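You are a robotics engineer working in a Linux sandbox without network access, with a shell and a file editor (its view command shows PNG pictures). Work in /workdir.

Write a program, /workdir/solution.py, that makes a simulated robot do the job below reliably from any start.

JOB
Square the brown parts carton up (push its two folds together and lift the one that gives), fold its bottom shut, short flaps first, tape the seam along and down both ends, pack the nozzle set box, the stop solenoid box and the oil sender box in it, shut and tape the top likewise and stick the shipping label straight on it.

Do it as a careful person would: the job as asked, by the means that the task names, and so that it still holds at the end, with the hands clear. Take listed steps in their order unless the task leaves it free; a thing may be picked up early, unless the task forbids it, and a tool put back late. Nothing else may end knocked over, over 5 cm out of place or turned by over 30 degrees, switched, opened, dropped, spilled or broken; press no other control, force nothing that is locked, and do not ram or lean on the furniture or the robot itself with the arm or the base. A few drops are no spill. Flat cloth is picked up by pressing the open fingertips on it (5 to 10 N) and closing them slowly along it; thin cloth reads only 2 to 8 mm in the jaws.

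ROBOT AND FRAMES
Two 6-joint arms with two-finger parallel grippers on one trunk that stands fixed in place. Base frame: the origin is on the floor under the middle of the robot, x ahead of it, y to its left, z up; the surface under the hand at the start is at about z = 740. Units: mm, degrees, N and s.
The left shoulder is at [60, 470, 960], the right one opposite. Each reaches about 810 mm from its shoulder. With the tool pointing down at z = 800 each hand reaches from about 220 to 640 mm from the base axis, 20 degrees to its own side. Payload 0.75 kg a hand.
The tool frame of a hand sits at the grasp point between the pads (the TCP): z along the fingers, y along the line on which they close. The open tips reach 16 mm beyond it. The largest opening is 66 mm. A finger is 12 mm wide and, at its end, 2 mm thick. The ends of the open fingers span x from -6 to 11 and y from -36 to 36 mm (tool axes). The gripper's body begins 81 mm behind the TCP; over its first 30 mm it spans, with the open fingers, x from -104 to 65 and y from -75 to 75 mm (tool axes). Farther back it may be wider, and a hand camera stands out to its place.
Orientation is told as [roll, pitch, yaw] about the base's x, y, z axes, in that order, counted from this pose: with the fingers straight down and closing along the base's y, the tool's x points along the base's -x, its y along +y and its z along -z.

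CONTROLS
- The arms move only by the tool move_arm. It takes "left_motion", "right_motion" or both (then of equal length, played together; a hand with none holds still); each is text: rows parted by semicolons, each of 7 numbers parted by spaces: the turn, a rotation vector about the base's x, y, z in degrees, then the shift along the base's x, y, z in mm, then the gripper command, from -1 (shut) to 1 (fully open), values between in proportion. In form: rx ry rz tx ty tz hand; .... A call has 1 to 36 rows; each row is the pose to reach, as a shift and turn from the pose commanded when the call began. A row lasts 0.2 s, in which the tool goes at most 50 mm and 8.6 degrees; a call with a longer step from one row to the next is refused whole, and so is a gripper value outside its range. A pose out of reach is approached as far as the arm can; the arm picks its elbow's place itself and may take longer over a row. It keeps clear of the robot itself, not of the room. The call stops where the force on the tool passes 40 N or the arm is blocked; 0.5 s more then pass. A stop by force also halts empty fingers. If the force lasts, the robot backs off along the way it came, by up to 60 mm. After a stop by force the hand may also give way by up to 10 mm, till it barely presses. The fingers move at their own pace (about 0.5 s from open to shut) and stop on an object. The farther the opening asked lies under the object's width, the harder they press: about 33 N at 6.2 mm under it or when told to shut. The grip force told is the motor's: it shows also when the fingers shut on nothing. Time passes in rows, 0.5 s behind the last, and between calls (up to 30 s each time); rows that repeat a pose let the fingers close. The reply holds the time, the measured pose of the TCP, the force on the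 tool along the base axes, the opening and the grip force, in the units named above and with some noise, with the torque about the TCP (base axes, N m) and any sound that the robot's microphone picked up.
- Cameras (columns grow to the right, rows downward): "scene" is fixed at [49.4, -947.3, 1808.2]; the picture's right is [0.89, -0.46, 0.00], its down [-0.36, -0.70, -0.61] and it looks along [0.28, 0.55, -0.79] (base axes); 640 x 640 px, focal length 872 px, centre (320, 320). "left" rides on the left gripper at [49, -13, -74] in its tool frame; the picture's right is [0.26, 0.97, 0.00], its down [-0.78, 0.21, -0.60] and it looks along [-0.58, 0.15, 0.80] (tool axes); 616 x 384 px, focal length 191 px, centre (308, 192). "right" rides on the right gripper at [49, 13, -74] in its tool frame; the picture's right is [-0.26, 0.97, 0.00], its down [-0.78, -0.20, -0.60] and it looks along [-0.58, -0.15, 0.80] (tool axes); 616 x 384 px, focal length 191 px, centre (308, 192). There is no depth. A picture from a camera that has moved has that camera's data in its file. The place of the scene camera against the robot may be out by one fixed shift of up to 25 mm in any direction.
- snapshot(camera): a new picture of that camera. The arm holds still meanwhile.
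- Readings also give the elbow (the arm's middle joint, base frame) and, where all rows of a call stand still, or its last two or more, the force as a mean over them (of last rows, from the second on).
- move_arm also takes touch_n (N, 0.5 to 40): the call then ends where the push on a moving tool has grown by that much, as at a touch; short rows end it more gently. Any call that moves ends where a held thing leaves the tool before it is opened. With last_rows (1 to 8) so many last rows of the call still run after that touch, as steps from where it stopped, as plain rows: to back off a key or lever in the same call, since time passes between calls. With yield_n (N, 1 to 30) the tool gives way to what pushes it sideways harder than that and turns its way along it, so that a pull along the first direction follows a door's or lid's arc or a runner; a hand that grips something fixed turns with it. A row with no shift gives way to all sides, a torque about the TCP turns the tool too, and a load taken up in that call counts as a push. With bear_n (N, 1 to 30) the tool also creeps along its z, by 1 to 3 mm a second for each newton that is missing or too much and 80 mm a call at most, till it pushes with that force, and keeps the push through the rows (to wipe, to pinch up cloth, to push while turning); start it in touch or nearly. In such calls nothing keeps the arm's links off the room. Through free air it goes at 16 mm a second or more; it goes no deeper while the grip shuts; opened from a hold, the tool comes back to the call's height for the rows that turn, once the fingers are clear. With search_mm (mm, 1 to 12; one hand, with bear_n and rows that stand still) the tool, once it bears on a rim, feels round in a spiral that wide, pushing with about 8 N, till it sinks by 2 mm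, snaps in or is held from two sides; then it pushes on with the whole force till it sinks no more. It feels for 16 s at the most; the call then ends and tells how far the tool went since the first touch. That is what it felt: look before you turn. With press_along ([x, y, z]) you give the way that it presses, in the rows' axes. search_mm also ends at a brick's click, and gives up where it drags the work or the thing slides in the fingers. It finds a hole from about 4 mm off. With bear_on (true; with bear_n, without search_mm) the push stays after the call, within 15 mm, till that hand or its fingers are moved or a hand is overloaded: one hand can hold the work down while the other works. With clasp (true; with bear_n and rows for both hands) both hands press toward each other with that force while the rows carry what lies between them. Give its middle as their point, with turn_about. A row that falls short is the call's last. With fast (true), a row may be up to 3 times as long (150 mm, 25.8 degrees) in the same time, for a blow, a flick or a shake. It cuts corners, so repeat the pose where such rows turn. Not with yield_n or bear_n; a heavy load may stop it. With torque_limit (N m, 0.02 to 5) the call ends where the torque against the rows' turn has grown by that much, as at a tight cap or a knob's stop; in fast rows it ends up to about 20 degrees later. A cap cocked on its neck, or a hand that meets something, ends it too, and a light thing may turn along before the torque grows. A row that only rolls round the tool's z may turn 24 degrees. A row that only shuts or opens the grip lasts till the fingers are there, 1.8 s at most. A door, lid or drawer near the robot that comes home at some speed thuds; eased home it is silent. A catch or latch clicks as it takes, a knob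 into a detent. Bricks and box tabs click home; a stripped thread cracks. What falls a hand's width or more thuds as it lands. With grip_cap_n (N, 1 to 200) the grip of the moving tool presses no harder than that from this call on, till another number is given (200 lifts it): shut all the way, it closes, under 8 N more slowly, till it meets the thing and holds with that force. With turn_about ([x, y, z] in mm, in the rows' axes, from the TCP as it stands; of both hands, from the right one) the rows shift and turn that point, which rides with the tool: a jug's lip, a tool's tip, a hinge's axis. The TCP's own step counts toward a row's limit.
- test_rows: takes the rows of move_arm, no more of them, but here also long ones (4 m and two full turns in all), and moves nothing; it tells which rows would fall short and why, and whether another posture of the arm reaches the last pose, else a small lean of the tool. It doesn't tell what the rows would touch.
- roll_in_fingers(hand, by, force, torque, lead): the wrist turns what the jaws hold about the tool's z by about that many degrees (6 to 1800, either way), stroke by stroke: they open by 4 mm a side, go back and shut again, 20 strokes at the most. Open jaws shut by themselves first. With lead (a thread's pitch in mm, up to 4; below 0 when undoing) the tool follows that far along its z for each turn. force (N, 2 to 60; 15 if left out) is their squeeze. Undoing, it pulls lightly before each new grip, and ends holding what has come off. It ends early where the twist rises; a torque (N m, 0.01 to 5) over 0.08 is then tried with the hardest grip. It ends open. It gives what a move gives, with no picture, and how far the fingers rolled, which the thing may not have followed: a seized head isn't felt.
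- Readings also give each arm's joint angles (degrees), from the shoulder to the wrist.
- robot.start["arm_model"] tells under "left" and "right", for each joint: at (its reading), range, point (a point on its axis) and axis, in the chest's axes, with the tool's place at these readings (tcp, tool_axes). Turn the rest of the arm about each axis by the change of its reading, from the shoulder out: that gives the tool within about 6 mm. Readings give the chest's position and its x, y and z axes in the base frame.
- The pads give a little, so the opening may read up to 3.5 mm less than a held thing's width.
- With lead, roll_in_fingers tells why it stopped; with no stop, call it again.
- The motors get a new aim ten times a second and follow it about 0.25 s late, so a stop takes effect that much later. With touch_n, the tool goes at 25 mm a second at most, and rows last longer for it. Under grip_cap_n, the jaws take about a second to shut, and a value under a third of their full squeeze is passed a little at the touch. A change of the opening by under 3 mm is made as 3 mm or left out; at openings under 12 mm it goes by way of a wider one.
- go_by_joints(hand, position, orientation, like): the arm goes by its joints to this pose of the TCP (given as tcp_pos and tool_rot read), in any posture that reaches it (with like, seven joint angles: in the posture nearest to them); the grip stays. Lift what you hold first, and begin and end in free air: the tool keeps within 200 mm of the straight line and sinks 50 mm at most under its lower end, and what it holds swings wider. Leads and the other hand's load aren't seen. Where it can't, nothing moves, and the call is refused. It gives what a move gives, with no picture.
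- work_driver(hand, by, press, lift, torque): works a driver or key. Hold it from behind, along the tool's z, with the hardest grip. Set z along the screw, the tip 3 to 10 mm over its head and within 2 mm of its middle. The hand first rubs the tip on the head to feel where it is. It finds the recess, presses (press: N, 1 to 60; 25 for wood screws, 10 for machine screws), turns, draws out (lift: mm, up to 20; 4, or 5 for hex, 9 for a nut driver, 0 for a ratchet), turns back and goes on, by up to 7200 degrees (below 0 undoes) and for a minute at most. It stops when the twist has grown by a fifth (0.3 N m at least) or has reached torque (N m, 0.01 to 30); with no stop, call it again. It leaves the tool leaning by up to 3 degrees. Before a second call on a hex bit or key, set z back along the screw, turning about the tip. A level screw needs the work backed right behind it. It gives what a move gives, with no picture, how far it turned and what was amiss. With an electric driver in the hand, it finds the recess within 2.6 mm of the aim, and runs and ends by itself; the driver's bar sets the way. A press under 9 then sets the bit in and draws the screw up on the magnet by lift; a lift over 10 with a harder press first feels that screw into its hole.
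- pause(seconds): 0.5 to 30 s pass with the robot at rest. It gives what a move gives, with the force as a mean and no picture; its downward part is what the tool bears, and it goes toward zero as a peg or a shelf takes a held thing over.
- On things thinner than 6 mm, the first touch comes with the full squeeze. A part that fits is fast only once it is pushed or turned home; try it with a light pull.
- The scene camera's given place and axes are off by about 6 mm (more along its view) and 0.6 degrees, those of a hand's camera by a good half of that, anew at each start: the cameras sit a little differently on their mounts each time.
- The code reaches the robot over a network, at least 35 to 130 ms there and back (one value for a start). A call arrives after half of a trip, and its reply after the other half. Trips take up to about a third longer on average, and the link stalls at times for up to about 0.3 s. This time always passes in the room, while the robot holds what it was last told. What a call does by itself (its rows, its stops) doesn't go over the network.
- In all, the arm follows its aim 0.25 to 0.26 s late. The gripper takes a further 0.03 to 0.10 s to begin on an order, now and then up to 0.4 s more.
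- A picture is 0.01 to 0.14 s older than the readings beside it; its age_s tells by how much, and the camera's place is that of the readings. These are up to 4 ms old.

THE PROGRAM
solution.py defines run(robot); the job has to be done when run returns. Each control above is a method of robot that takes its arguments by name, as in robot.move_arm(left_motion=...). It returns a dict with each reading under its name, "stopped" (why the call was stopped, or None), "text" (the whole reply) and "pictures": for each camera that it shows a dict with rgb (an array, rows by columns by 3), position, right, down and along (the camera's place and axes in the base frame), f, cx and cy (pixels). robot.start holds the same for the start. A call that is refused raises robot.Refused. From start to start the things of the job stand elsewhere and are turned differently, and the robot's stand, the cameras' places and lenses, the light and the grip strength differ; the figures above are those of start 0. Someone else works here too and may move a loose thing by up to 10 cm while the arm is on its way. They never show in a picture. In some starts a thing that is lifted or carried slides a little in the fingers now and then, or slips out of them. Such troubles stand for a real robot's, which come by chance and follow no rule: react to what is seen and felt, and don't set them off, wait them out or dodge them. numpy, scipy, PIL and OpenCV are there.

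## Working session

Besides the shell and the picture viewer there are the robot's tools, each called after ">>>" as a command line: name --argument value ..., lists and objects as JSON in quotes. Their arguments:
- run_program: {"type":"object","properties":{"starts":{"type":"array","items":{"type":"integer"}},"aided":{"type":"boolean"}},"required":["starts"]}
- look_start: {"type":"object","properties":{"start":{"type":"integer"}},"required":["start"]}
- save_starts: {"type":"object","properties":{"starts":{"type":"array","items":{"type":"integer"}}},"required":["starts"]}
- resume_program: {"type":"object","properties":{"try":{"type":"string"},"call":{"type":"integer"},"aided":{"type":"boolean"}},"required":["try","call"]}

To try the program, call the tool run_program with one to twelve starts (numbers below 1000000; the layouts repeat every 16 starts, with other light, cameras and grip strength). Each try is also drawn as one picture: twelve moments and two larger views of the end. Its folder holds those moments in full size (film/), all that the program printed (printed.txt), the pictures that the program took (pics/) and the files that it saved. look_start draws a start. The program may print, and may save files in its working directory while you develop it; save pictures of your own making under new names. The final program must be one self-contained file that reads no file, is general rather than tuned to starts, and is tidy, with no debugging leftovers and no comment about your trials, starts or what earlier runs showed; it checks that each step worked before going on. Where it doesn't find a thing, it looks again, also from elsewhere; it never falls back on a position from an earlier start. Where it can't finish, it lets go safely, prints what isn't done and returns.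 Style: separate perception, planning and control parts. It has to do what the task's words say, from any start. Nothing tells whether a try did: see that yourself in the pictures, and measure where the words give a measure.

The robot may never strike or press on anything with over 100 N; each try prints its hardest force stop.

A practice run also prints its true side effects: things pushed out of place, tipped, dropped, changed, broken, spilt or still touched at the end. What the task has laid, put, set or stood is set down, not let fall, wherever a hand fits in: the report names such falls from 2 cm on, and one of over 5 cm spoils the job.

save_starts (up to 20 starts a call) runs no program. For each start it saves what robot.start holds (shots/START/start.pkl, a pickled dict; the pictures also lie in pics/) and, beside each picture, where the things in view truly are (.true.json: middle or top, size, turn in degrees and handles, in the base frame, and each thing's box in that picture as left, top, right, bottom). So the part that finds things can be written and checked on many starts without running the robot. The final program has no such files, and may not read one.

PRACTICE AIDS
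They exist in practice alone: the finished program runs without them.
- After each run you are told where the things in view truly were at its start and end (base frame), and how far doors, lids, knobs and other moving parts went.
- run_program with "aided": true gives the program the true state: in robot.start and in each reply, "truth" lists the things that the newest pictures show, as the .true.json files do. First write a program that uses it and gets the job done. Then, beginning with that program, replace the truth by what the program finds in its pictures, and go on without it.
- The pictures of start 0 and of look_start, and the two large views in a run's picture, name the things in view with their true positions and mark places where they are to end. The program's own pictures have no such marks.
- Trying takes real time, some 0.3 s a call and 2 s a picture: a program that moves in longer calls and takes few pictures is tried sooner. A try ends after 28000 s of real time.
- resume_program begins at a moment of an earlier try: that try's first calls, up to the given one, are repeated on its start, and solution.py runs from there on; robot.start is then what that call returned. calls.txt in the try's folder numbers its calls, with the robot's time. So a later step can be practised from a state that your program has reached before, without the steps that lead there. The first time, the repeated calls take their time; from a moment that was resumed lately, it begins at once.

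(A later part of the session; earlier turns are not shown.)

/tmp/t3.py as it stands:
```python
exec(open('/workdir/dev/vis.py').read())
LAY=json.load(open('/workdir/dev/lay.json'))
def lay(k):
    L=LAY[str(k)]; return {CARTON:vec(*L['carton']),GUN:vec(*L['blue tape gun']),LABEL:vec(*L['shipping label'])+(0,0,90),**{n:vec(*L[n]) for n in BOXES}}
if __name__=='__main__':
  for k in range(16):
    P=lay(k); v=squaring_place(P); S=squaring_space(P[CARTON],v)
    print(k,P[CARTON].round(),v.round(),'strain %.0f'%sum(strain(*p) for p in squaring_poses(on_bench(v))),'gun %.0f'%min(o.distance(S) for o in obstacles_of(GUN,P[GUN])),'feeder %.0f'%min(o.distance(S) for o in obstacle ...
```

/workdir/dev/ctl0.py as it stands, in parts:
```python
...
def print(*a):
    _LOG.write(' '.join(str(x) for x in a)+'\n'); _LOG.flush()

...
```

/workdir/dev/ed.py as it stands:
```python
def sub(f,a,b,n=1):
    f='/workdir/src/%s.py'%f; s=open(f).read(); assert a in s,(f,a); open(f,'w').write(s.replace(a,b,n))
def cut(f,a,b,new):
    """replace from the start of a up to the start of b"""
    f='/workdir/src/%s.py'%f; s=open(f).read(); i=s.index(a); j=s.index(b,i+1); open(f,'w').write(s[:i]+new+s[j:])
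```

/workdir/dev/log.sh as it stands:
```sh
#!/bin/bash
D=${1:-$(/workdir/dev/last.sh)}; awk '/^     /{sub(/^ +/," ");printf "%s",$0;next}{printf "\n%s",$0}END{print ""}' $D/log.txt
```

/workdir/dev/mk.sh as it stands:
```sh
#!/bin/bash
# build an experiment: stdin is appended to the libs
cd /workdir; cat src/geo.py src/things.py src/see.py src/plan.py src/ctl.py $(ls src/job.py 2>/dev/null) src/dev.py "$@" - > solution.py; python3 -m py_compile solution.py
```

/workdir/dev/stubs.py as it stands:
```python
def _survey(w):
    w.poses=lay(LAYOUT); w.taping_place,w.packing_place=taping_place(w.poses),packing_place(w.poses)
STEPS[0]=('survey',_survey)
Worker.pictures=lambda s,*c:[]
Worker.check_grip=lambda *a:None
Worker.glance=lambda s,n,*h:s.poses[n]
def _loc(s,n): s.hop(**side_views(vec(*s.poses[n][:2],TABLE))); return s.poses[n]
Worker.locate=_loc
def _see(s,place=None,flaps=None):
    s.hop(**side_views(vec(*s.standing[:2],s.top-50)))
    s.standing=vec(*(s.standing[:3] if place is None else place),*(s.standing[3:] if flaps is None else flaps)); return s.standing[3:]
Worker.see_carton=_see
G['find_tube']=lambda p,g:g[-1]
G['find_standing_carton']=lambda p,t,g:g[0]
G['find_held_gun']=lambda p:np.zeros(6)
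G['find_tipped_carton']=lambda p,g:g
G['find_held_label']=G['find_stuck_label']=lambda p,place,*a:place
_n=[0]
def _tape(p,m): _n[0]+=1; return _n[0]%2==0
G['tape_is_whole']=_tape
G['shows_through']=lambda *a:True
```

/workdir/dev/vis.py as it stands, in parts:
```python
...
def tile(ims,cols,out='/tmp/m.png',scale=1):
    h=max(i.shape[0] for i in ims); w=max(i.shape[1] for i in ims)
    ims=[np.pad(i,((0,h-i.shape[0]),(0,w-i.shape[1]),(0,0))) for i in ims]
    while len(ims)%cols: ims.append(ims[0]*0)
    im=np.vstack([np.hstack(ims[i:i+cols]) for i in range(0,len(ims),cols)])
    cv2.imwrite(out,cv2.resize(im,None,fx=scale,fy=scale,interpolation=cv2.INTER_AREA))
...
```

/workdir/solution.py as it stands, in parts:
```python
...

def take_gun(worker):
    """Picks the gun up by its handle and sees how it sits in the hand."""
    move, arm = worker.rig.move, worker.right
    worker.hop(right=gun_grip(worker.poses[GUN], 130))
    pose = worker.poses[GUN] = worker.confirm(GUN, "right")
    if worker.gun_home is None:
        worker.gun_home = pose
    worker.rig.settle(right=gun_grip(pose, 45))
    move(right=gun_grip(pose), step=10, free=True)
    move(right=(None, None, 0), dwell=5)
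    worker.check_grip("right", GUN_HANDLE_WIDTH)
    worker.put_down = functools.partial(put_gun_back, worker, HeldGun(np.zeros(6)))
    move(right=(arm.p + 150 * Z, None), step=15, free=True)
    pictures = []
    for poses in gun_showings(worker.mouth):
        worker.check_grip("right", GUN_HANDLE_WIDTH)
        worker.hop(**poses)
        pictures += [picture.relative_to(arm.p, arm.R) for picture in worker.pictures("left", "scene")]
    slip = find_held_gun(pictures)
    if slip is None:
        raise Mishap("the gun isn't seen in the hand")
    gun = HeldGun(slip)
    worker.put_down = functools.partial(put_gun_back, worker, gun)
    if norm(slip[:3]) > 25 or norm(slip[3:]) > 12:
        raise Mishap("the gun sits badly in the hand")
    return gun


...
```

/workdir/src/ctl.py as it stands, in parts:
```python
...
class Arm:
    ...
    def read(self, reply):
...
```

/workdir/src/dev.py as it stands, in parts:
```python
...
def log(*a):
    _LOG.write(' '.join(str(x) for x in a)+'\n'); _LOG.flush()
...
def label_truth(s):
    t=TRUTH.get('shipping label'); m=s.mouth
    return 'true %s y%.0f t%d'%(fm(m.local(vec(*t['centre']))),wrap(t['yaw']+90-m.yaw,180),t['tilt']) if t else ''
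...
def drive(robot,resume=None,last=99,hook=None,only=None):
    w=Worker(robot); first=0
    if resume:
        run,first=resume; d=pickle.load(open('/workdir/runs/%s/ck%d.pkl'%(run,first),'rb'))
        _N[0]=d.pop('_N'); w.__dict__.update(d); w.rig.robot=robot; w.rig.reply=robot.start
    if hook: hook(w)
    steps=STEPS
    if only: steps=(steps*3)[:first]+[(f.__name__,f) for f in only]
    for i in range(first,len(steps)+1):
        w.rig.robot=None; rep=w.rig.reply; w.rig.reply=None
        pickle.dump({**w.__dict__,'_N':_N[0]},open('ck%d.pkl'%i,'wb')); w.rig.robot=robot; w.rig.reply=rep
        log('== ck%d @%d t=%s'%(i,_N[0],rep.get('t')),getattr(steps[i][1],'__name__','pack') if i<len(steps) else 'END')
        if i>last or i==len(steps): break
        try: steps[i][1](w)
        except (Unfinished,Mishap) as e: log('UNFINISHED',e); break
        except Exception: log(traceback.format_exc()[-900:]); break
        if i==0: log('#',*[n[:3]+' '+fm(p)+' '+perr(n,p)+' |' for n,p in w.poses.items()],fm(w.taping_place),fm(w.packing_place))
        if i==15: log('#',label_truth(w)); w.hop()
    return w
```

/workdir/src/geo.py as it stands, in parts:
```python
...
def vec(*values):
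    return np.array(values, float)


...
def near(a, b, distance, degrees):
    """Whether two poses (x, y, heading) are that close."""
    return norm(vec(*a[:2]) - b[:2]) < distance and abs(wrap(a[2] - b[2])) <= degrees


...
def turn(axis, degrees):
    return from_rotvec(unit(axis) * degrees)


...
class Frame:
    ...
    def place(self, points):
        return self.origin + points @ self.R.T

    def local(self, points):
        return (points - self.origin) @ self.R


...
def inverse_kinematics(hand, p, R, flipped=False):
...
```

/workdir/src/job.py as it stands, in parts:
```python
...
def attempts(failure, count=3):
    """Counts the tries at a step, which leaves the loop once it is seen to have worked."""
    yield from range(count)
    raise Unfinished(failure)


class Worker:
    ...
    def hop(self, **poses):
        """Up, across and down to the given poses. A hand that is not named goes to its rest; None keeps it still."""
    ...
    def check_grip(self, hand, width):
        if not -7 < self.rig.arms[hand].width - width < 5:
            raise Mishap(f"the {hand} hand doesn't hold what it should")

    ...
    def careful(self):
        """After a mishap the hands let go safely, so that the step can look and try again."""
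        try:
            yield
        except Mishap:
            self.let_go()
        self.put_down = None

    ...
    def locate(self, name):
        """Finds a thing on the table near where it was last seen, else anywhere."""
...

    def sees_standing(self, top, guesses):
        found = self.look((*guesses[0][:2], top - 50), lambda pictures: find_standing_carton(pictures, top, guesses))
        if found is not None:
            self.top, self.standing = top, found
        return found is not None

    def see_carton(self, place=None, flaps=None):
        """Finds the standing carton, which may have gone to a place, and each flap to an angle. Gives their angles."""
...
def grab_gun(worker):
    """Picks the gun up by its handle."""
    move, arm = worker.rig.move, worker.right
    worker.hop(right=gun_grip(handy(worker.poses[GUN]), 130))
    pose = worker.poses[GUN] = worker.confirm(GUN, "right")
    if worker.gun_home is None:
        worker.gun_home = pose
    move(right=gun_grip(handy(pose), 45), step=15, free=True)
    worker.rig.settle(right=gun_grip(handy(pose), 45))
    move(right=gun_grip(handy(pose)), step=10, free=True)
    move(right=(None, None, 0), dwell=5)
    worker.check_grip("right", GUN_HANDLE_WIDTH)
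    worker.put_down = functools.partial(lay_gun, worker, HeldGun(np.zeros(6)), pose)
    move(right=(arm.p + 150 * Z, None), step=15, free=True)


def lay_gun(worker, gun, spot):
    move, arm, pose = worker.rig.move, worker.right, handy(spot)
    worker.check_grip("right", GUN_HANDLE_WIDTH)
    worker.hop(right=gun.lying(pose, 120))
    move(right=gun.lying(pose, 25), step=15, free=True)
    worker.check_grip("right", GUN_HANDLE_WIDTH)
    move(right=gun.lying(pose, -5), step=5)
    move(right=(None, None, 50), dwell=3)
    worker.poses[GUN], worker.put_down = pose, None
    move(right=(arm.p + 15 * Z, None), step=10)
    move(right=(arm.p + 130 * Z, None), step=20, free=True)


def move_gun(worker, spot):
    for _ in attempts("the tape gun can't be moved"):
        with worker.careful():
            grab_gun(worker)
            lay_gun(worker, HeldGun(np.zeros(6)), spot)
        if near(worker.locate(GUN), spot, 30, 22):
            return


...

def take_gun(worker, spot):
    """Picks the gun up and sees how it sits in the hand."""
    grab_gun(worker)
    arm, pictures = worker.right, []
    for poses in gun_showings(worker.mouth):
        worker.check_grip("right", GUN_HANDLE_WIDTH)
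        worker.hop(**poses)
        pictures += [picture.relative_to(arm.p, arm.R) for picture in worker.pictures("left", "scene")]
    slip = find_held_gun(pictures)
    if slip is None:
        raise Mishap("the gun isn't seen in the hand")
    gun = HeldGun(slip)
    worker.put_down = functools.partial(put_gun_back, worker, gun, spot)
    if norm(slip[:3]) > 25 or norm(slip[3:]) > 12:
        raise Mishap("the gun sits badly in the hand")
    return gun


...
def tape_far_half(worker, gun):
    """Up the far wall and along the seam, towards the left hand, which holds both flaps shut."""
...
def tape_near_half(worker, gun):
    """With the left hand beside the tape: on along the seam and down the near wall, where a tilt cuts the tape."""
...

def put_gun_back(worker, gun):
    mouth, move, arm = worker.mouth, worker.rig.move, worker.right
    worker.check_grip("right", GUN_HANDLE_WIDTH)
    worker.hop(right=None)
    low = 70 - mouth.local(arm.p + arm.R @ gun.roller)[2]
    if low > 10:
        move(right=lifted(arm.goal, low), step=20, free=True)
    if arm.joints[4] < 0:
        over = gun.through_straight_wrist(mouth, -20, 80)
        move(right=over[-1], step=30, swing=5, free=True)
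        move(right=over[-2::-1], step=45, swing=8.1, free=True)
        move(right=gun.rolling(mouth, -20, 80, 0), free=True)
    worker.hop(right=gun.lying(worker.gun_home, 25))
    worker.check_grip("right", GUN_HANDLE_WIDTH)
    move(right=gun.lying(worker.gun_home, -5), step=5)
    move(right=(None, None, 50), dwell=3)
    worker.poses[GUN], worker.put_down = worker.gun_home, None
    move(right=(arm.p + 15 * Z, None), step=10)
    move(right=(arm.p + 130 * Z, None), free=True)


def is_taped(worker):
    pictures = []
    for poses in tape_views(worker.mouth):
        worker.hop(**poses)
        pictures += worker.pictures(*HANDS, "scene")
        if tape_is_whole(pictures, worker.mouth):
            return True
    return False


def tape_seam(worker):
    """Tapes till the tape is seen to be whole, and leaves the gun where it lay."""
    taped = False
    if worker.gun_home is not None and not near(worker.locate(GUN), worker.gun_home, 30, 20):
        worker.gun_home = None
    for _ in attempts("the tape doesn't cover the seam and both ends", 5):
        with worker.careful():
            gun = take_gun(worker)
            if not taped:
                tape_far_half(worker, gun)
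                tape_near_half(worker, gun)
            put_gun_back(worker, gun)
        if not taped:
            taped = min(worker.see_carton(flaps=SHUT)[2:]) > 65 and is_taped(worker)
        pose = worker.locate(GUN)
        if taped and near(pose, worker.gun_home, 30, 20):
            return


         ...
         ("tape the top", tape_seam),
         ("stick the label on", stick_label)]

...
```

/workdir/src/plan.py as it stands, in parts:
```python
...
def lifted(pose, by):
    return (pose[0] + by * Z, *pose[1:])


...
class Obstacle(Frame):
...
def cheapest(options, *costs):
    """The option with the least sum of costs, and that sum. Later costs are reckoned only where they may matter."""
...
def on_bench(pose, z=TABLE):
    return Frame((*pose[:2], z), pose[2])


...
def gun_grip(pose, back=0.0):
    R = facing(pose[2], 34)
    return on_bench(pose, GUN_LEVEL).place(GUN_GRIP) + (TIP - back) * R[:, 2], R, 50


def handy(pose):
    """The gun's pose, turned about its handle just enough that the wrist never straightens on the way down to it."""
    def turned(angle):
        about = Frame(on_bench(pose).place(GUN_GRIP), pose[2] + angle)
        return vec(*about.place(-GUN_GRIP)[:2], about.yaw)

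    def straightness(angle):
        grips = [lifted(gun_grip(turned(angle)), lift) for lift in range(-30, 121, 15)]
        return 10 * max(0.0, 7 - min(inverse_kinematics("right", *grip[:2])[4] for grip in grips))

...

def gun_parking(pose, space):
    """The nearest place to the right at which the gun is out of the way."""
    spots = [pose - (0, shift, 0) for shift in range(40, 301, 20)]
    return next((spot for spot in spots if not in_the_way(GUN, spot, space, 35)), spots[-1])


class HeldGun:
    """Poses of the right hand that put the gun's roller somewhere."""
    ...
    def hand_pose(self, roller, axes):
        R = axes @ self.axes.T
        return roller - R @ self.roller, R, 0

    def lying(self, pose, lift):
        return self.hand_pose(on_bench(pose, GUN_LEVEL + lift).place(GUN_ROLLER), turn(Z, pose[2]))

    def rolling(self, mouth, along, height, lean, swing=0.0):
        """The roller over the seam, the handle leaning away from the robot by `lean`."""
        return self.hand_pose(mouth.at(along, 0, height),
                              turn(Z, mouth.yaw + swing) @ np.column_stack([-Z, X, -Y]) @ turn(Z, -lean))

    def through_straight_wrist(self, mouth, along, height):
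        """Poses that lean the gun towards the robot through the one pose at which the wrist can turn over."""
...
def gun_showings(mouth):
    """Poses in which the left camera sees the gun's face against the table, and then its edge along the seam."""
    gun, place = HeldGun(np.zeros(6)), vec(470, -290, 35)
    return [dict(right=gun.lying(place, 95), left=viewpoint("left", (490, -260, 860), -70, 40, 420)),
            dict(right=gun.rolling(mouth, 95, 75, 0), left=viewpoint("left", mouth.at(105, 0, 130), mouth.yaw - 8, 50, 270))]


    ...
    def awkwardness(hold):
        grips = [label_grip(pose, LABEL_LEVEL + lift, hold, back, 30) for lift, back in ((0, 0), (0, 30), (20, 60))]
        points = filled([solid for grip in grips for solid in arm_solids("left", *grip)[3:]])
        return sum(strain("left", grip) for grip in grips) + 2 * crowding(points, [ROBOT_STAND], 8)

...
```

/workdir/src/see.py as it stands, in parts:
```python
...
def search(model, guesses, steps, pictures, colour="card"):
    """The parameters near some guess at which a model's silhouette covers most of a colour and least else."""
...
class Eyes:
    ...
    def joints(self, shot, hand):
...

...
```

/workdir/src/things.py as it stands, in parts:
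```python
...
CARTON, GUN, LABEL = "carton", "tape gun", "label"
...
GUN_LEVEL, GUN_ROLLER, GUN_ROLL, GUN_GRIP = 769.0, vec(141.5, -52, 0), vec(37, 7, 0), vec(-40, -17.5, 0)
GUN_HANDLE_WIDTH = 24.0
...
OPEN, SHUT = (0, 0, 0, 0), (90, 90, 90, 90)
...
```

```bash
cd /workdir; python3 - <<'EOF'
exec(open('/workdir/dev/ed.py').read())
sub('job','def take_gun(worker, spot):','def take_gun(worker):')
sub('job','functools.partial(put_gun_back, worker, gun, spot)','functools.partial(put_gun_down, worker, gun)')
cut('job','def put_gun_back(worker, gun):','def is_taped','''def put_gun_down(worker, gun):
    """Turns the wrist back, if it is turned over, and lays the gun where it was taken from."""
    mouth, move, arm = worker.mouth, worker.rig.move, worker.right
    worker.check_grip("right", GUN_HANDLE_WIDTH)
    worker.hop(right=None)
    low = 70 - mouth.local(arm.p + arm.R @ gun.roller)[2]
    if low > 10:
        move(right=lifted(arm.goal, low), step=20, free=True)
    if arm.joints[4] < 0:
        over = gun.through_straight_wrist(mouth, -20, 80)
        move(right=over[-1], step=30, swing=5, free=True)
        move(right=over[-2::-1], step=45, swing=8.1, free=True)
        move(right=gun.rolling(mouth, -20, 80, 0), free=True)
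    lay_gun(worker, gun, worker.poses[GUN])


''')
cut('job','def tape_seam(worker):','\n\n# =====','''def tape_seam(worker):
    for _ in attempts("the tape doesn't cover the seam and both ends", 4):
        worker.locate(GUN)
        with worker.careful():
            gun = take_gun(worker)
            tape_far_half(worker, gun)
            tape_near_half(worker, gun)
            put_gun_down(worker, gun)
        if min(worker.see_carton(flaps=SHUT)[2:]) > 65 and is_taped(worker):
            return


def return_gun(worker):
    if not near(worker.locate(GUN), worker.gun_home, 30, 22):
        move_gun(worker, worker.gun_home)
''')
sub('job','''("stick the label on", stick_label)]''','''("stick the label on", stick_label),
         ("put the tape gun back", return_gun)]''')
sub('dev','''        if i==15: log('#',label_truth(w)); w.hop()''','''        if i==15: log('#',label_truth(w))
        if i==16: w.hop()''')
EOF
dev/mk.sh <<'EOF'
def run(robot): drive(robot)
EOF
cat > dev/dry.sh <<'EOF'
#!/bin/bash
cd /workdir; (python3 dev/fake.py 0 1 2 3 4 5 6 7 > /tmp/a.txt 2>&1 &  python3 dev/fake.py 8 9 10 11 12 13 14 15 > /tmp/b.txt 2>&1; wait); cat /tmp/a.txt /tmp/b.txt | cut -c1-330
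EOF
chmod +x dev/dry.sh; dev/dry.sh; python3 /tmp/t3.py | cut -c1-90
```

```text
0 | == ck17 @345 t=712 END | takes 5 | ['8,25'] | ck1:#0 left [ 58. 46. 27. 0. 108. 50.] 6 | ck3:#67 left [ 66. 47. 25. 8. 99. -42.] 5
1 | == ck17 @355 t=728 END | takes 6 | ['8,15']
2 | == ck17 @333 t=703 END | takes 4 | ['8,8']
3 | == ck17 @318 t=682 END | takes 3 | ['14,15']
4 | == ck17 @333 t=710 END | takes 4 | ['8,15'] | ck1:#0 left [ 57. 47. 25. 0. 109. 49.] 5
5 | == ck17 @343 t=714 END | takes 5 | ['8,15']
6 | == ck17 @366 t=755 END | takes 7 | ['8,15'] | ck5:#132 right [ -1. 22. 147. -161. 27. 174.] 377 | ck5:#133 right [ -1. 22. 147. -161. 27. 174.] 377 | ck14:#294 right [ -1. 22. 147. -161. 27. 174.] 377 | ck14:#295 right [ -1. 22. 147. -161. 27. 174.] 377
7 | == ck17 @390 t=791 END | takes 6 | ['8,15']
8 | == ck17 @342 t=708 END | takes 5 | ['8,15']
9 | == ck17 @344 t=718 END | takes 5 | ['8,15']
10 | == ck17 @355 t=746 END | takes 6 | ['8,25']
11 | == ck17 @354 t=734 END | takes 6 | ['8,15']
12 | == ck17 @365 t=755 END | takes 7 | ['8,15']
13 | == ck17 @365 t=762 END | takes 4 | ['8,15'] | ck1:#21 right [ -19. 22. 148. 160. 28. -174.] 384 | ck1:#22 right [ -19. 22. 148. 160. 28. -174.] 384 | ck5:#126 right [ -19. 22. 148. 160. 28. -174.] 384 | ck5:#127 right [ -19. 22. 148. 160. 28. -174.] 384 | ck14:#277 right [ -19. 22. 148. 160. 28. -174.] 384 | ck14:#278 right
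14 | == ck17 @353 t=750 END | takes 6 | ['8,15'] | ck1:#0 left [ 57. 48. 25. -1. 109. 50.] 4
15 | == ck17 @354 t=737 END | takes 6 | ['8,15'] | ck3:#78 left [ 66. 47. 25. 8. 99. -42.] 5
0 [ 366. -256.  -79.] [ 385. -172.  -74.] strain 0 gun 36 feeder 23 stand 23 back 100 [ 45
1 [470. -94. -68.] [ 400. -112.  -90.] strain 0 gun 55 feeder 53 stand 23 back 53 [ 494. -
2 [390. -63. -94.] [400. -76. -90.] strain 0 gun 33 feeder 31 stand 23 back 168 [ 398. -51
3 [437. -37. -67.] [370. -64. -90.] strain 0 gun 20 feeder 76 stand 15 back 83 [ 439. -383
4 [ 409. -169.   12.] [ 400. -112.  -90.] strain 0 gun 23 feeder 90 stand 23 back 39 [ 498
5 [382. -45. -88.] [385. -76. -90.] strain 0 gun 20 feeder 60 stand 23 back 179 [ 450. -39
6 [ 398. -123. -105.] [ 385. -136.  -90.] strain 0 gun 21 feeder 52 stand 23 back 157 [ 44
7 [ 354.  -90. -110.] [ 430. -100.  -82.] strain 0 gun -28 feeder 69 stand 21 back 95 [ 45
8 [ 405. -137.  -68.] [ 385. -136.  -90.] strain 0 gun 29 feeder 47 stand 23 back 105 [ 45
9 [ 313. -139.  -71.] [ 415. -124.  -90.] strain 0 gun 20 feeder 42 stand 16 back 153 [ 47
10 [ 415. -198.  -91.] [ 370. -160.  -90.] strain 0 gun 23 feeder 21 stand 15 back 163 [ 4
11 [ 395. -170.  -96.] [ 385. -160.  -90.] strain 1 gun 62 feeder 21 stand 23 back 168 [ 4
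12 [ 381. -182.  -68.] [ 370. -172.  -90.] strain 2 gun 21 feeder 24 stand 15 back 127 [ 4
13 [337. -33. -20.] [ 415. -124.  -90.] strain 0 gun -36 feeder 85 stand 19 back 76 [ 431.
14 [ 485. -197.  -71.] [ 385. -160.  -90.] strain 1 gun 41 feeder 43 stand 23 back 53 [ 46
15 [ 409. -259.  -85.] [ 385. -196.  -74.] strain 7 gun 97 feeder 18 stand 23 back 100 [ 3
```

```bash
cd /workdir; python3 - <<'EOF'
exec(open('/workdir/dev/ed.py').read())
cut('plan','    def straightness(angle):','\n\ndef gun_parking','''    def awkwardness(angle):
        joints = np.abs([inverse_kinematics("right", *lifted(gun_grip(turned(angle)), lift)[:2]) for lift in range(-10, 121, 10)])
        return 10 * max(0.0, 7 - joints[:, 4].min()) + 3 * max(0.0, joints[:, 5].max() - 166)

    return turned(cheapest(range(-16, 17, 2), abs, awkwardness)[0])
''')
cut('job','def lay_gun(','def move_gun','''def lay_gun(worker, spot):
    move, arm, pose = worker.rig.move, worker.right, handy(spot)
    worker.check_grip("right", GUN_HANDLE_WIDTH)
    worker.hop(right=lifted(gun_grip(pose), 130))
    move(right=lifted(gun_grip(pose), 40), step=15, free=True)
    worker.check_grip("right", GUN_HANDLE_WIDTH)
    move(right=lifted(gun_grip(pose), -4), step=5)
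    move(right=(None, None, 50), dwell=3)
    worker.poses[GUN], worker.put_down = pose, None
    move(right=(arm.p + 15 * Z, None), step=10)
    move(right=(arm.p + 130 * Z, None), step=20, free=True)


''')
sub('job','functools.partial(lay_gun, worker, HeldGun(np.zeros(6)), pose)','functools.partial(lay_gun, worker, pose)')
sub('job','lay_gun(worker, HeldGun(np.zeros(6)), spot)','lay_gun(worker, spot)')
sub('job','lay_gun(worker, gun, worker.poses[GUN])','lay_gun(worker, worker.poses[GUN])')
sub('plan','''    def lying(self, pose, lift):
        return self.hand_pose(on_bench(pose, GUN_LEVEL + lift).place(GUN_ROLLER), turn(Z, pose[2]))

''','')
sub('plan','''    gun, place = HeldGun(np.zeros(6)), vec(470, -290, 35)
    return [dict(right=gun.lying(place, 95),''','''    gun = HeldGun(np.zeros(6))
    return [dict(right=gun.hand_pose(vec(616, -251, 864), turn(Z, 35)),''')
EOF
cat > /tmp/t4.py <<'EOF'
__name__='x'; exec(open('/tmp/t3.py').read())
print(on_bench(vec(470,-290,35),GUN_LEVEL+95).place(GUN_ROLLER))
for k in range(16):
    P=lay(k)[GUN]; h=handy(P); Q=np.array([inverse_kinematics('right',*lifted(gun_grip(h),l)[:2]) for l in range(-5,130,5)])
    print(k,P.round(),'turn %d'%(h[2]-P[2]),Q[0].round(),'min q5 %.0f'%Q[:,4].min())
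EOF
python3 /tmp/t4.py
```

```text
[ 615.7 -251.4  864. ]
0 [ 451. -584.   -2.] turn 0 [ -28.   23.  138.  130.   19. -153.] min q5 14
1 [ 494. -511.  -10.] turn -8 [  -3.   24.  135. -145.   14.  158.] min q5 8
2 [ 398. -516.   29.] turn 0 [ -32.   22.  142.   92.   29. -149.] min q5 29
3 [ 439. -383.   -1.] turn -2 [  19.   21.  144. -145.   21.  164.] min q5 12
4 [ 498. -456.  -12.] turn 0 [   6.   24.  134. -139.   15.  154.] min q5 10
5 [ 450. -396.   -1.] turn -4 [  16.   21.  143. -144.   20.  163.] min q5 11
6 [ 447. -496.   -9.] turn -12 [   1.   21.  144. -144.   21.  164.] min q5 12
7 [ 451. -397.    9.] turn 12 [   2.   21.  142.  147.   19. -164.] min q5 10
8 [ 458. -514.   10.] turn 0 [ -19.   23.  139.  126.   20. -152.] min q5 16
9 [ 473. -486.  -13.] turn -2 [   1.   22.  140. -149.   17.  163.] min q5 9
10 [ 429. -536.   -2.] turn 4 [ -22.   20.  146.  143.   22. -165.] min q5 13
11 [ 409. -612.    0.] turn 0 [ -39.   22.  141.  116.   23. -152.] min q5 21
12 [ 448. -523.   31.] turn 0 [ -29.   26.  131.   81.   29. -135.] min q5 29
13 [ 431. -341.  -10.] turn 0 [  32.   22.  140. -111.   24.  150.] min q5 22
14 [ 469. -552.   17.] turn 0 [ -28.   26.  131.   94.   23. -134.] min q5 23
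15 [ 392. -684.    6.] turn 0 [ -54.   26.  130.   81.   29. -134.] min q5 29
```

```bash
cd /workdir; dev/mk.sh <<'EOF'
def run(robot): drive(robot)
EOF
python3 dev/fake.py 6 13 | cut -c1-300
cat > dev/sum.py <<'EOF'
"""Compact summary of the logs of a run number: python3 dev/sum.py 100 [starts] [-from ck] """
import sys,glob,re
a=sys.argv[1:]; lo,hi=0,99
if '-k' in a: i=a.index('-k'); r=a[i+1].split('-'); lo=int(r[0]); hi=int(r[-1]); a=a[:i]+a[i+2:]
brief='-b' in a; a=[x for x in a if x!='-b']
for d in sorted(glob.glob('/workdir/runs/%03d_start*'%int(a[0])),key=lambda d:int(d.split('start')[1])):
    st=d.split('start')[1]
    if len(a)>1 and st not in a[1:]: continue
    out=[]; ck=0; last=''
    for l in open(d+'/log.txt').read().split('\n'):
        if l.startswith('=='): ck=int(l.split()[1][2:]); last=l; 
        if not l.strip() or not lo<=ck<=hi: continue
        if l.startswith('=='): out.append('\n[%d@%s]'%(ck,l.split()[2][1:])) if not brief else 0; continue
        if 'glance' in l and 'None' not in l: continue
        if brief and l.startswith('#') and not re.search('None|NOT|False|tilt|^# true|is_packed oil',l): continue
        l=re.sub(r"\['heard: (.*)'\]",r'\1',l.strip()).replace('sees_standing ','').replace('find_','').replace('true ','T').replace('stopped in row ','r').replace('the force on the tool passed its limit','force')
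        if brief and l.startswith('SND') and not re.search('thud|crack',l): continue
        out.append(('[%d]'%ck if brief else '')+l[:230]+';')
    print('--- %s'%st,last[3:],' '.join(out))
EOF
```

```text
6 | == ck17 @366 t=756 END | takes 7 | ['8,15']
13 | == ck17 @365 t=762 END | takes 4 | ['8,15']
```

>>> run_program --starts '[2,3,13]' --aided true

```text
start 2: the program ran to its end; ended at 351 s after 252 calls; force stops 0; side effects: none; picture: runs/100_start2/film.png
truly, at the start (base frame, mm): brown parts carton middle [390.0, -63.0, 742.0], turned -94.0 degrees; nozzle set box middle [224.0, 260.0, 756.0], turned 66.0 degrees; brown parts carton inside top [346.0, -60.0, 813.0], turned -94.0 degrees; stop solenoid box middle [317.0, 104.0, 762.0], turned -113.0 degrees; oil sender box middle [335.0, 281.0, 760.0], turned -20.0 degrees; shipping label middle [449.0, 228.0, 815.0], turned -58.0 degrees; label feeder middle [477.0, 245.0, 777.0], turned -58.0 degrees; brown parts carton left bottom flap middle [310.0, -28.0, 748.0], turned to 0.0 degrees (shut 90.0, open 0.0); brown parts carton front bottom flap middle [304.0, -57.0, 742.0], turned to 0.0 degrees (shut 90.0, open 0.0); brown parts carton back bottom flap middle [294.0, -197.0, 751.0], turned to 0.0 degrees (shut 90.0, open 0.0); brown parts carton left wall middle [393.0, -33.0, 748.0], turned to 2.0 degrees (shut 90.0, open 0.0); brown parts carton back wall middle [381.0, -203.0, 751.0], turned to 178.0 degrees (shut 90.0, open 0.0); brown parts carton left top flap middle [475.0, -39.0, 748.0], turned to 0.0 degrees (shut 90.0, open 0.0); brown parts carton front top flap middle [477.0, -70.0, 742.0], turned to 0.0 degrees (shut 90.0, open 0.0); brown parts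 carton back top flap middle [467.0, -209.0, 751.0], turned to 0.0 degrees (shut 90.0, open 0.0)
truly, at the end (base frame, mm): brown parts carton middle [372.0, 2.0, 861.0], turned 161.0 degrees; nozzle set box middle [224.0, 260.0, 756.0], turned 66.0 degrees; brown parts carton inside top [349.0, -66.0, 906.0], turned 161.0 degrees; stop solenoid box middle [305.0, 206.0, 762.0], turned -180.0 degrees; oil sender box middle [335.0, 281.0, 760.0], turned -20.0 degrees; shipping label middle [449.0, 228.0, 815.0], turned -58.0 degrees; label feeder middle [477.0, 245.0, 777.0], turned -58.0 degrees; brown parts carton front bottom flap middle [361.0, -32.0, 912.0], turned to 90.8 degrees (shut 90.0, open 0.0); brown parts carton right bottom flap middle [285.0, -45.0, 904.0], turned to 97.5 degrees (shut 90.0, open 0.0); brown parts carton right wall middle [252.0, -33.0, 861.0], turned to 89.0 degrees (shut 90.0, open 0.0); brown parts carton back wall middle [324.0, -134.0, 861.0], turned to 91.0 degrees (shut 90.0, open 0.0); brown parts carton front top flap middle [372.0, 1.0, 775.0], turned to 1.4 degrees (shut 90.0, open 0.0); blue tape gun middle [503.0, -237.0, 769.0], turned -80.0 degrees; brown parts carton back bottom flap middle [335.0, -100.0, 912.0], turned to 90.8 degrees (shut 90.0, open 0.0); brown parts carton left bottom flap middle [411.0, -87.0, 904.0], turned to 97.1 degrees (shut 90.0, open 0.0); brown parts carton left wall middle [444.0, -99.0, 861.0], turned to 89.0 degrees (shut 90.0, open 0.0)
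truly, parts that move: brown parts carton left bottom flap turns from 90 (shut) to 0 (open) degrees: 0 at the start, 0 to 172 on the way, 97.1 at the end; brown parts carton front bottom flap turns from 90 (shut) to 0 (open) degrees: 0 at the start, 0 to 90.8 on the way, 90.8 at the end; brown parts carton back bottom flap turns from 90 (shut) to 0 (open) degrees: 0 at the start, 0 to 90.8 on the way, 90.8 at the end; brown parts carton left wall turns from 90 (shut) to 0 (open) degrees: 2 at the start, 2 to 135 on the way, 89 at the end; brown parts carton back wall turns from 90 (shut) to 0 (open) degrees: 178 at the start, 45 to 178 on the way, 91 at the end; brown parts carton left top flap turns from 90 (shut) to 0 (open) degrees: 0 at the start, 0 to 1.5 on the way, 1.5 at the end; brown parts carton front top flap turns from 90 (shut) to 0 (open) degrees: 0 at the start, -0.2 to 2.6 on the way, 1.4 at the end; brown parts carton back top flap turns from 90 (shut) to 0 (open) degrees: 0 at the start, -0.3 to 2 on the way, 0.4 at the end

start 3: the program ran to its end; ended at 371 s after 259 calls; force stops 0; side effects: none; picture: runs/100_start3/film.png
truly, at the start (base frame, mm): brown parts carton middle [437.0, -37.0, 742.0], turned -67.0 degrees; nozzle set box middle [332.0, 293.0, 756.0], turned 116.0 degrees; brown parts carton inside top [396.0, -55.0, 813.0], turned -67.0 degrees; stop solenoid box middle [436.0, 280.0, 762.0], turned -118.0 degrees; oil sender box middle [577.0, 84.0, 760.0], turned 177.0 degrees; shipping label middle [570.0, 246.0, 815.0], turned -113.0 degrees; brown parts carton left bottom flap middle [349.0, -43.0, 748.0], turned to 0.0 degrees (shut 90.0, open 0.0); brown parts carton front bottom flap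 middle [357.0, -72.0, 742.0], turned to 0.0 degrees (shut 90.0, open 0.0); brown parts carton left wall middle [425.0, -10.0, 748.0], turned to 2.0 degrees (shut 90.0, open 0.0); brown parts carton back bottom flap middle [413.0, -200.0, 751.0], turned to 0.0 degrees (shut 90.0, open 0.0); brown parts carton back wall middle [492.0, -166.0, 751.0], turned to 178.0 degrees (shut 90.0, open 0.0); brown parts carton right bottom flap middle [429.0, -226.0, 744.0], turned to -0.0 degrees (shut 90.0, open 0.0); brown parts carton left top flap middle [500.0, 23.0, 748.0], turned to 0.0 degrees (shut 90.0, open 0.0); brown parts carton right wall middle [504.0, -194.0, 744.0], turned to 2.0 degrees (shut 90.0, open 0.0); brown parts carton front top flap middle [516.0, -3.0, 742.0], turned to 0.0 degrees (shut 90.0, open 0.0); brown parts carton back top flap middle [571.0, -131.0, 751.0], turned to 0.0 degrees (shut 90.0, open 0.0)
truly, at the end (base frame, mm): brown parts carton middle [342.0, 29.0, 863.0], turned 109.0 degrees; nozzle set box middle [332.0, 293.0, 756.0], turned 116.0 degrees; brown parts carton inside top [272.0, 6.0, 904.0], turned 109.0 degrees; stop solenoid box middle [436.0, 280.0, 762.0], turned -118.0 degrees; oil sender box middle [577.0, 84.0, 760.0], turned 177.0 degrees; shipping label middle [570.0, 246.0, 815.0], turned -113.0 degrees; brown parts carton back bottom flap middle [223.0, -12.0, 935.0], turned to 37.1 degrees (shut 90.0, open 0.0); brown parts carton right bottom flap middle [251.0, 68.0, 902.0], turned to 94.9 degrees (shut 90.0, open 0.0); brown parts carton left bottom flap middle [293.0, -58.0, 904.0], turned to 94.3 degrees (shut 90.0, open 0.0); brown parts carton right wall middle [242.0, 102.0, 857.0], turned to 90.6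 degrees (shut 90.0, open 0.0); brown parts carton front bottom flap middle [311.0, 20.0, 933.0], turned to 53.4 degrees (shut 90.0, open 0.0); brown parts carton left wall middle [307.0, -91.0, 861.0], turned to 90.6 degrees (shut 90.0, open 0.0); brown parts carton back wall middle [207.0, -18.0, 855.0], turned to 89.4 degrees (shut 90.0, open 0.0); brown parts carton right top flap middle [247.0, 101.0, 775.0], turned to 0.6 degrees (shut 90.0, open 0.0); brown parts carton left top flap middle [312.0, -91.0, 779.0], turned to 0.1 degrees (shut 90.0, open 0.0); brown parts carton back top flap middle [213.0, -18.0, 769.0], turned to 1.4 degrees (shut 90.0, open 0.0)
truly, parts that move: brown parts carton left bottom flap turns from 90 (shut) to 0 (open) degrees: 0 at the start, 0 to 172 on the way, 94.3 at the end; brown parts carton front bottom flap turns from 90 (shut) to 0 (open) degrees: 0 at the start, 0 to 90.7 on the way, 53.4 at the end; brown parts carton left wall turns from 90 (shut) to 0 (open) degrees: 2 at the start, 2 to 135 on the way, 90.6 at the end; brown parts carton back bottom flap turns from 90 (shut) to 0 (open) degrees: 0 at the start, 0 to 90.5 on the way, 37.1 at the end; brown parts carton back wall turns from 90 (shut) to 0 (open) degrees: 178 at the start, 45 to 178 on the way, 89.4 at the end; brown parts carton right bottom flap turns from 90 (shut) to 0 (open) degrees: -0 at the start, -0 to 172 on the way, 94.9 at the end; brown parts carton left top flap turns from 90 (shut) to 0 (open) degrees: 0 at the start, 0 to 0.1 on the way, 0.1 at the end; brown parts carton right wall turns from 90 (shut) to 0 (open) degrees: 2 at the start, 2 to 135 on the way, 90.6 at the end

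start 13: the program ran to its end; ended at 130 s after 131 calls; force stops 0; side effects: none; picture: runs/100_start13/film.png
truly, at the start (base frame, mm): brown parts carton middle [337.0, -33.0, 742.0], turned -20.0 degrees; nozzle set box middle [323.0, 403.0, 756.0], turned 137.0 degrees; brown parts carton inside top [322.0, -75.0, 813.0], turned -20.0 degrees; stop solenoid box middle [543.0, 161.0, 762.0], turned -83.0 degrees; oil sender box middle [401.0, 122.0, 760.0], turned 15.0 degrees; shipping label middle [382.0, 253.0, 815.0], turned -98.0 degrees; label feeder middle [414.0, 249.0, 777.0], turned -98.0 degrees; brown parts carton left wall middle [309.0, -23.0, 748.0], turned to 2.0 degrees (shut 90.0, open 0.0); brown parts carton left bottom flap middle [281.0, -100.0, 748.0], turned to 0.0 degrees (shut 90.0, open 0.0); brown parts carton front bottom flap middle [307.0, -114.0, 742.0], turned to 0.0 degrees (shut 90.0, open 0.0); brown parts carton left top flap middle [338.0, 55.0, 748.0], turned to 0.0 degrees (shut 90.0, open 0.0); brown parts carton front top flap middle [367.0, 48.0, 742.0], turned to 0.0 degrees (shut 90.0, open 0.0); brown parts carton back wall middle [469.0, -82.0, 751.0], turned to 178.0 degrees (shut 90.0, open 0.0); brown parts carton back bottom flap middle [439.0, -163.0, 751.0], turned to 0.0 degrees (shut 90.0, open 0.0); brown parts carton back top flap middle [499.0, -1.0, 751.0], turned to 0.0 degrees (shut 90.0, open 0.0); brown parts carton right top flap middle [525.0, -15.0, 744.0], turned to -0.0 degrees (shut 90.0, open 0.0)
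truly, at the end (base frame, mm): nozzle set box middle [323.0, 403.0, 756.0], turned 137.0 degrees; brown parts carton inside top [322.0, -75.0, 813.0], turned -20.0 degrees; stop solenoid box middle [543.0, 161.0, 762.0], turned -83.0 degrees; oil sender box middle [557.0, 257.0, 760.0], turned 0.0 degrees; shipping label middle [382.0, 253.0, 815.0], turned -98.0 degrees; label feeder middle [414.0, 249.0, 777.0], turned -98.0 degrees; blue tape gun middle [361.0, -426.0, 767.0], turned 75.0 degrees; brown parts carton left top flap middle [338.0, 55.0, 748.0], turned to 0.0 degrees (shut 90.0, open 0.0); brown parts carton front top flap middle [367.0, 48.0, 742.0], turned to 0.0 degrees (shut 90.0, open 0.0); brown parts carton back top flap middle [499.0, -1.0, 751.0], turned to 0.0 degrees (shut 90.0, open 0.0); brown parts carton left wall middle [309.0, -23.0, 748.0], turned to 2.0 degrees (shut 90.0, open 0.0); brown parts carton back bottom flap middle [439.0, -163.0, 751.0], turned to 0.0 degrees (shut 90.0, open 0.0); brown parts carton right bottom flap middle [468.0, -169.0, 744.0], turned to -0.0 degrees (shut 90.0, open 0.0)
truly, parts that move: brown parts carton left wall turns from 90 (shut) to 0 (open) degrees: 2 at the start, 2 to 2 on the way, 2 at the end; brown parts carton left bottom flap turns from 90 (shut) to 0 (open) degrees: 0 at the start, 0 to 0 on the way, 0 at the end; brown parts carton front bottom flap turns from 90 (shut) to 0 (open) degrees: 0 at the start, 0 to 0 on the way, 0 at the end; brown parts carton left top flap turns from 90 (shut) to 0 (open) degrees: 0 at the start, 0 to 0 on the way, 0 at the end; brown parts carton front top flap turns from 90 (shut) to 0 (open) degrees: 0 at the start, 0 to 0 on the way, 0 at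 the end; brown parts carton back wall turns from 90 (shut) to 0 (open) degrees: 178 at the start, 178 to 178 on the way, 178 at the end; brown parts carton back bottom flap turns from 90 (shut) to 0 (open) degrees: 0 at the start, 0 to 0 on the way, 0 at the end; brown parts carton back top flap turns from 90 (shut) to 0 (open) degrees: 0 at the start, 0 to 0 on the way, 0 at the end
```

```bash
cd /workdir; python3 dev/sum.py 100
```

```text
--- 2 ck5 @106 t=165.2 tape_seam 
[0@0] # car 393,-58,-94 err 3,5,0 | tap 402,-509,30 err 4,7,1 | lab 450,234,33 err 1,6,1 | noz 225,266,66 err 1,6,-0 | sto 320,110,68 err 3,6,1 | oil 336,288,160 err 1,7,0 | 362,-68,-20 350,-30,-20; 
[1@20] #29 take_box stop l/0/0/0/0 w50; #51 locate carton 400,-71,-88 err 4,5,1; #73 see_tube 404,-83,-87,89 T400,-90,0 b0 f0 l0 r-0 w88; 
[2@73] #87 359,-63,-20,1,1,-5,2 T358,-68,-23 b0 f0 l0 r-0 w86; 
[3@87] #98 360,-66,-23,98,97,0,0 T356,-72,-22 b0 f0 l96 r96 w90; 
[4@98] #106 355,-64,-23,119,86,51,49 T351,-69,-23 b48 f49 l96 r96; 
[5@106] #111 locate tape 403,-512,31 err 5,4,2; #132 held_gun 3,-1,3,-0,2,-0; #136 press l lag14 depth14 F16; SND#138 rip; #140 press r lag17 depth30 F12; SND#141 rip, rip, rip; SND#142 rip; #145 press l lag10 depth10 F15; SND#149 rip, rip, rip, rip; SND#150 rip; SND#151 rip; #155 press r lag14 depth23 F11; SND#156 rip, snap; MISHAP#165 the right hand doesn't hold what it should < lay_gun:1823 check_grip:1641; MISHAP#165 the right hand doesn't hold what it should < put_gun_down:2139 check_grip:1641; #174 365,-68,-22,120,83,103,60 T362,-73,-23 b91 f91 l97 r98; SND#188 thud; UNFINISHED the tape gun is nowhere to be seen;
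--- 3 ck5 @91 t=151.0 tape_seam 
[0@0] # car 431,-39,-67 err -6,-2,0 | tap 434,-385,-1 err -5,-2,-0 | lab 565,245,-23 err -5,-1,0 | noz 325,294,115 err -7,1,-1 | sto 430,281,61 err -6,1,-1 | oil 572,83,176 err -5,-1,-1 | 362,-68,-20 350,-30,-20; 
[1@20] #34 locate carton 372,-65,-89 err -5,-1,-0; #57 see_tube 377,-78,-88,88 T382,-79,0 b0 f1 l0 r-0 w88; 
[2@57] #72 354,-64,-20,-0,2,-3,3 T363,-62,-23 b0 f1 l0 r-0 w87; 
[3@72] #83 361,-64,-22,109,90,-1,2 T366,-62,-22 b0 f1 l94 r95 w91; 
[4@83] #91 354,-61,-23,78,89,51,110 T358,-60,-23 b49 f49 l94 r95 w88; 
[5@91] #96 locate tape 433,-385,-1 err -6,-2,-0; #116 held_gun 6,2,9,-0,-2,-1; #121 press l lag14 depth27 F8; #126 press r lag17 depth25 F11; #131 press l lag10 depth10 F15; MISHAP#135 a hand has run into something < tape_near_half:2128 roll:2101; SND#142 thud; MISHAP#144 the right hand doesn't hold what it should < lay_gun:1823 check_grip:1641; #153 271,4,-70,84,79,107,107 T275,6,-70 b35 f53 l94 r95 w91; #161 is_taped False; #198 locate tape 627,-90,93 err -7,-2,1; IKWARN#199 right [ 15.  68.  11.  35.  90. -74.] -2; IKWARN#202 right [ 15.  69.  11.  35.  87. -77.] -2; STOP#203 None ['right hand out of reach, approached as far as the arm can: row 3 (row 3: joint 2 at its end (1 is at the shoulder); short by 15.0 mm and 1.0 degrees)']; IKWARN#203 right [ 17.  73.  11.  35.  83. -77.] -8; STOP#204 None ['right hand out of reach, approached as far as the arm can: row 1 (row 1: joint 2 at its end (1 is at the shoulder); short by 10.0 mm and 1.0 degrees)']; IKWARN#204 right [ 17.  72.  11.  35.  83. -77.] -7; STOP#205 None ['right hand out of reach, approached as far as the arm can: row 1 (row 1: joint 2 at its end (1 is at the shoulder); short by 12.0 mm and 1.0 degrees)']; IKWARN#205 right [ 18.  72.  11.  34.  82. -77.] -7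; STOP#206 None ['right hand out of reach, approached as far as the arm can: row 1 (row 1: joint 2 at its end (1 is at the shoulder); short by 12.0 mm and 1.0 degrees)']; IKWARN#206 right [ 18.  75.  11.  34.  81. -77.] -12; STOP#207 None ['right hand out of reach, approached as far as the arm can: row 1 (row 1: joint 2 at its end (1 is at the shoulder); short by 19.0 mm and 1.0 degrees)']; IKWARN#207 right [ 18.  71.  18.  34.  78. -79.] 1; STOP#208 None ['right hand out of reach, approached as far as the arm can: row 1 (row 1: joint 2 at its end (1 is at the shoulder); short by 5.0 mm and 0.0 degrees)']; IKWARN#208 right [ 18.  66.  24.  35.  77. -80.] 4; MISHAP#209 the right hand doesn't hold what it should < grab_gun:1813 check_grip:1641; IKWARN#211 right [ 18.  66.  24.  35.  77. -80.] 4; STOP#212 None ['right hand out of reach, approached as far as the arm can: row 1 (row 1: the arm is stretched; short by 0.0 mm and 4.0 degrees)']; #218 269,2,-71,94,104,55,93 T274,6,-71 b37 f53 l94 r95 w91; #222 locate tape 629,-92,93 err -5,-4,1; IKWARN#223 right [ 15.  56.  27.  35.  87. -78.] 6; #226 glance tape right None; MISHAP#226 the tape gun has been moved < grab_gun:1806 confirm:1713; IKWARN#228 right [ 15.  64.  21.  35.  83. -80.] 2; STOP#229 None ['right hand out of reach, approached as far as the arm can: row 1 (row 1: the arm is stretched; short by 0.0 mm and 4.0 degrees)']; #234 268,2,-71,92,104,55,94 T274,6,-71 b37 f53 l94 r95 w91; #238 locate tape 629,-92,93 err -5,-4,1; IKWARN#239 right [ 15.  57.  27.  35.  87. -77.] 6; IKWARN#242 right [ 15.  69.  11.  35.  87. -77.] -2; STOP#243 None ['right hand out of reach, approached as far as the arm can: row 3 (row 3: joint 2 at its end (1 is at the shoulder); short by 7.0 mm and 0.0 degrees)']; IKWARN#243 right [ 17.  72.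  11.  35.  83. -77.] -7; STOP#244 None ['right hand out of reach, approached as far as the arm can: row 1 (row 1: joint 2 at its end (1 is at the shoulder); short by 9.0 mm and 1.0 degrees)']; IKWARN#244 right [ 18.  73.  11.  34.  83. -77.] -7; STOP#245 None ['right hand out of reach, approached as far as the arm can: row 1 (row 1: joint 2 at its end (1 is at the shoulder); short by 11.0 mm and 1.0 degrees)']; IKWARN#245 right [ 18.  75.  11.  34.  81. -78.] -12; STOP#246 None ['right hand out of reach, approached as far as the arm can: row 1 (row 1: joint 2 at its end (1 is at the shoulder); short by 12.0 mm and 1.0 degrees)']; IKWARN#246 right [ 19.  76.  11.  34.  81. -77.] -12; STOP#247 None ['right hand out of reach, approached as far as the arm can: row 1 (row 1: joint 2 at its end (1 is at the shoulder); short by 11.0 mm and 1.0 degrees)']; IKWARN#247 right [ 18.  71.  19.  35.  78. -80.] 1; STOP#248 None ['right hand out of reach, approached as far as the arm can: row 1 (row 1: joint 2 at its end (1 is at the shoulder); short by 5.0 mm and 0.0 degrees)']; IKWARN#248 right [ 19.  67.  26.  35.  75. -81.] 5; MISHAP#249 the right hand doesn't hold what it should < grab_gun:1813 check_grip:1641; IKWARN#251 right [ 19.  67.  26.  35.  75. -81.] 5; STOP#252 None ['right hand out of reach, approached as far as the arm can: row 1 (row 1: the arm is stretched; short by 0.0 mm and 4.0 degrees)']; #258 269,2,-71,90,104,55,76 T274,6,-71 b37 f53 l94 r95 w91; UNFINISHED the tape doesn't cover the seam and both ends;
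--- 13 ck1 @20 t=13.0 square_carton 
[0@0] # car 337,-25,-20 err 0,8,0 | tap 434,-331,351 err 3,10,1 | lab 380,262,-7 err -2,9,1 | noz 319,412,138 err -4,9,1 | sto 541,172,98 err -2,11,1 | oil 400,132,16 err -1,10,1 | 362,-68,-20 350,-30,-20; 
[1@20] #30 take_box oil l/0/0/0/0 w39; SND#49 thud; MISHAP#51 the right hand doesn't hold what it should < lay_gun:1823 check_grip:1641; MISHAP#51 the right hand doesn't hold what it should < lay_gun:1820 check_grip:1641; UNFINISHED the tape gun is nowhere to be seen;
```

```bash
cd /workdir; ls runs/100_start3/film; sed -n 116,137p runs/100_start3/calls.txt | cut -c1-150; python3 - <<'EOF'
exec(open('/workdir/dev/vis.py').read())
fs=sorted(glob.glob('/workdir/runs/100_start3/film/*'))
tile([cv2.resize(cv2.imread(f),(480,480),interpolation=cv2.INTER_AREA) for f in fs[4:8]],2)
EOF
```

```text
00_0s.png
01_34s.png
02_67s.png
03_91s.png
04_130s.png
05_171s.png
06_233s.png
07_275s.png
08_323s.png
09_331s.png
10_351s.png
11_371s.png
116 183.8 s snapshot
117 185.6 s move_arm
118 186.6 s move_arm
119 188.4 s move_arm
120 190.2 s move_arm
121 191.8 s move_arm
122 194.0 s move_arm
123 196.6 s move_arm
124 197.6 s move_arm
125 198.6 s move_arm
126 199.6 s move_arm
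127 207.5 s move_arm
128 209.1 s move_arm
129 211.3 s move_arm
130 215.3 s move_arm
131 218.3 s move_arm
132 221.1 s move_arm
133 222.6 s move_arm
134 224.7 s move_arm
135 231.5 s move_arm
136 233.4 s move_arm
137 234.6 s move_arm
```

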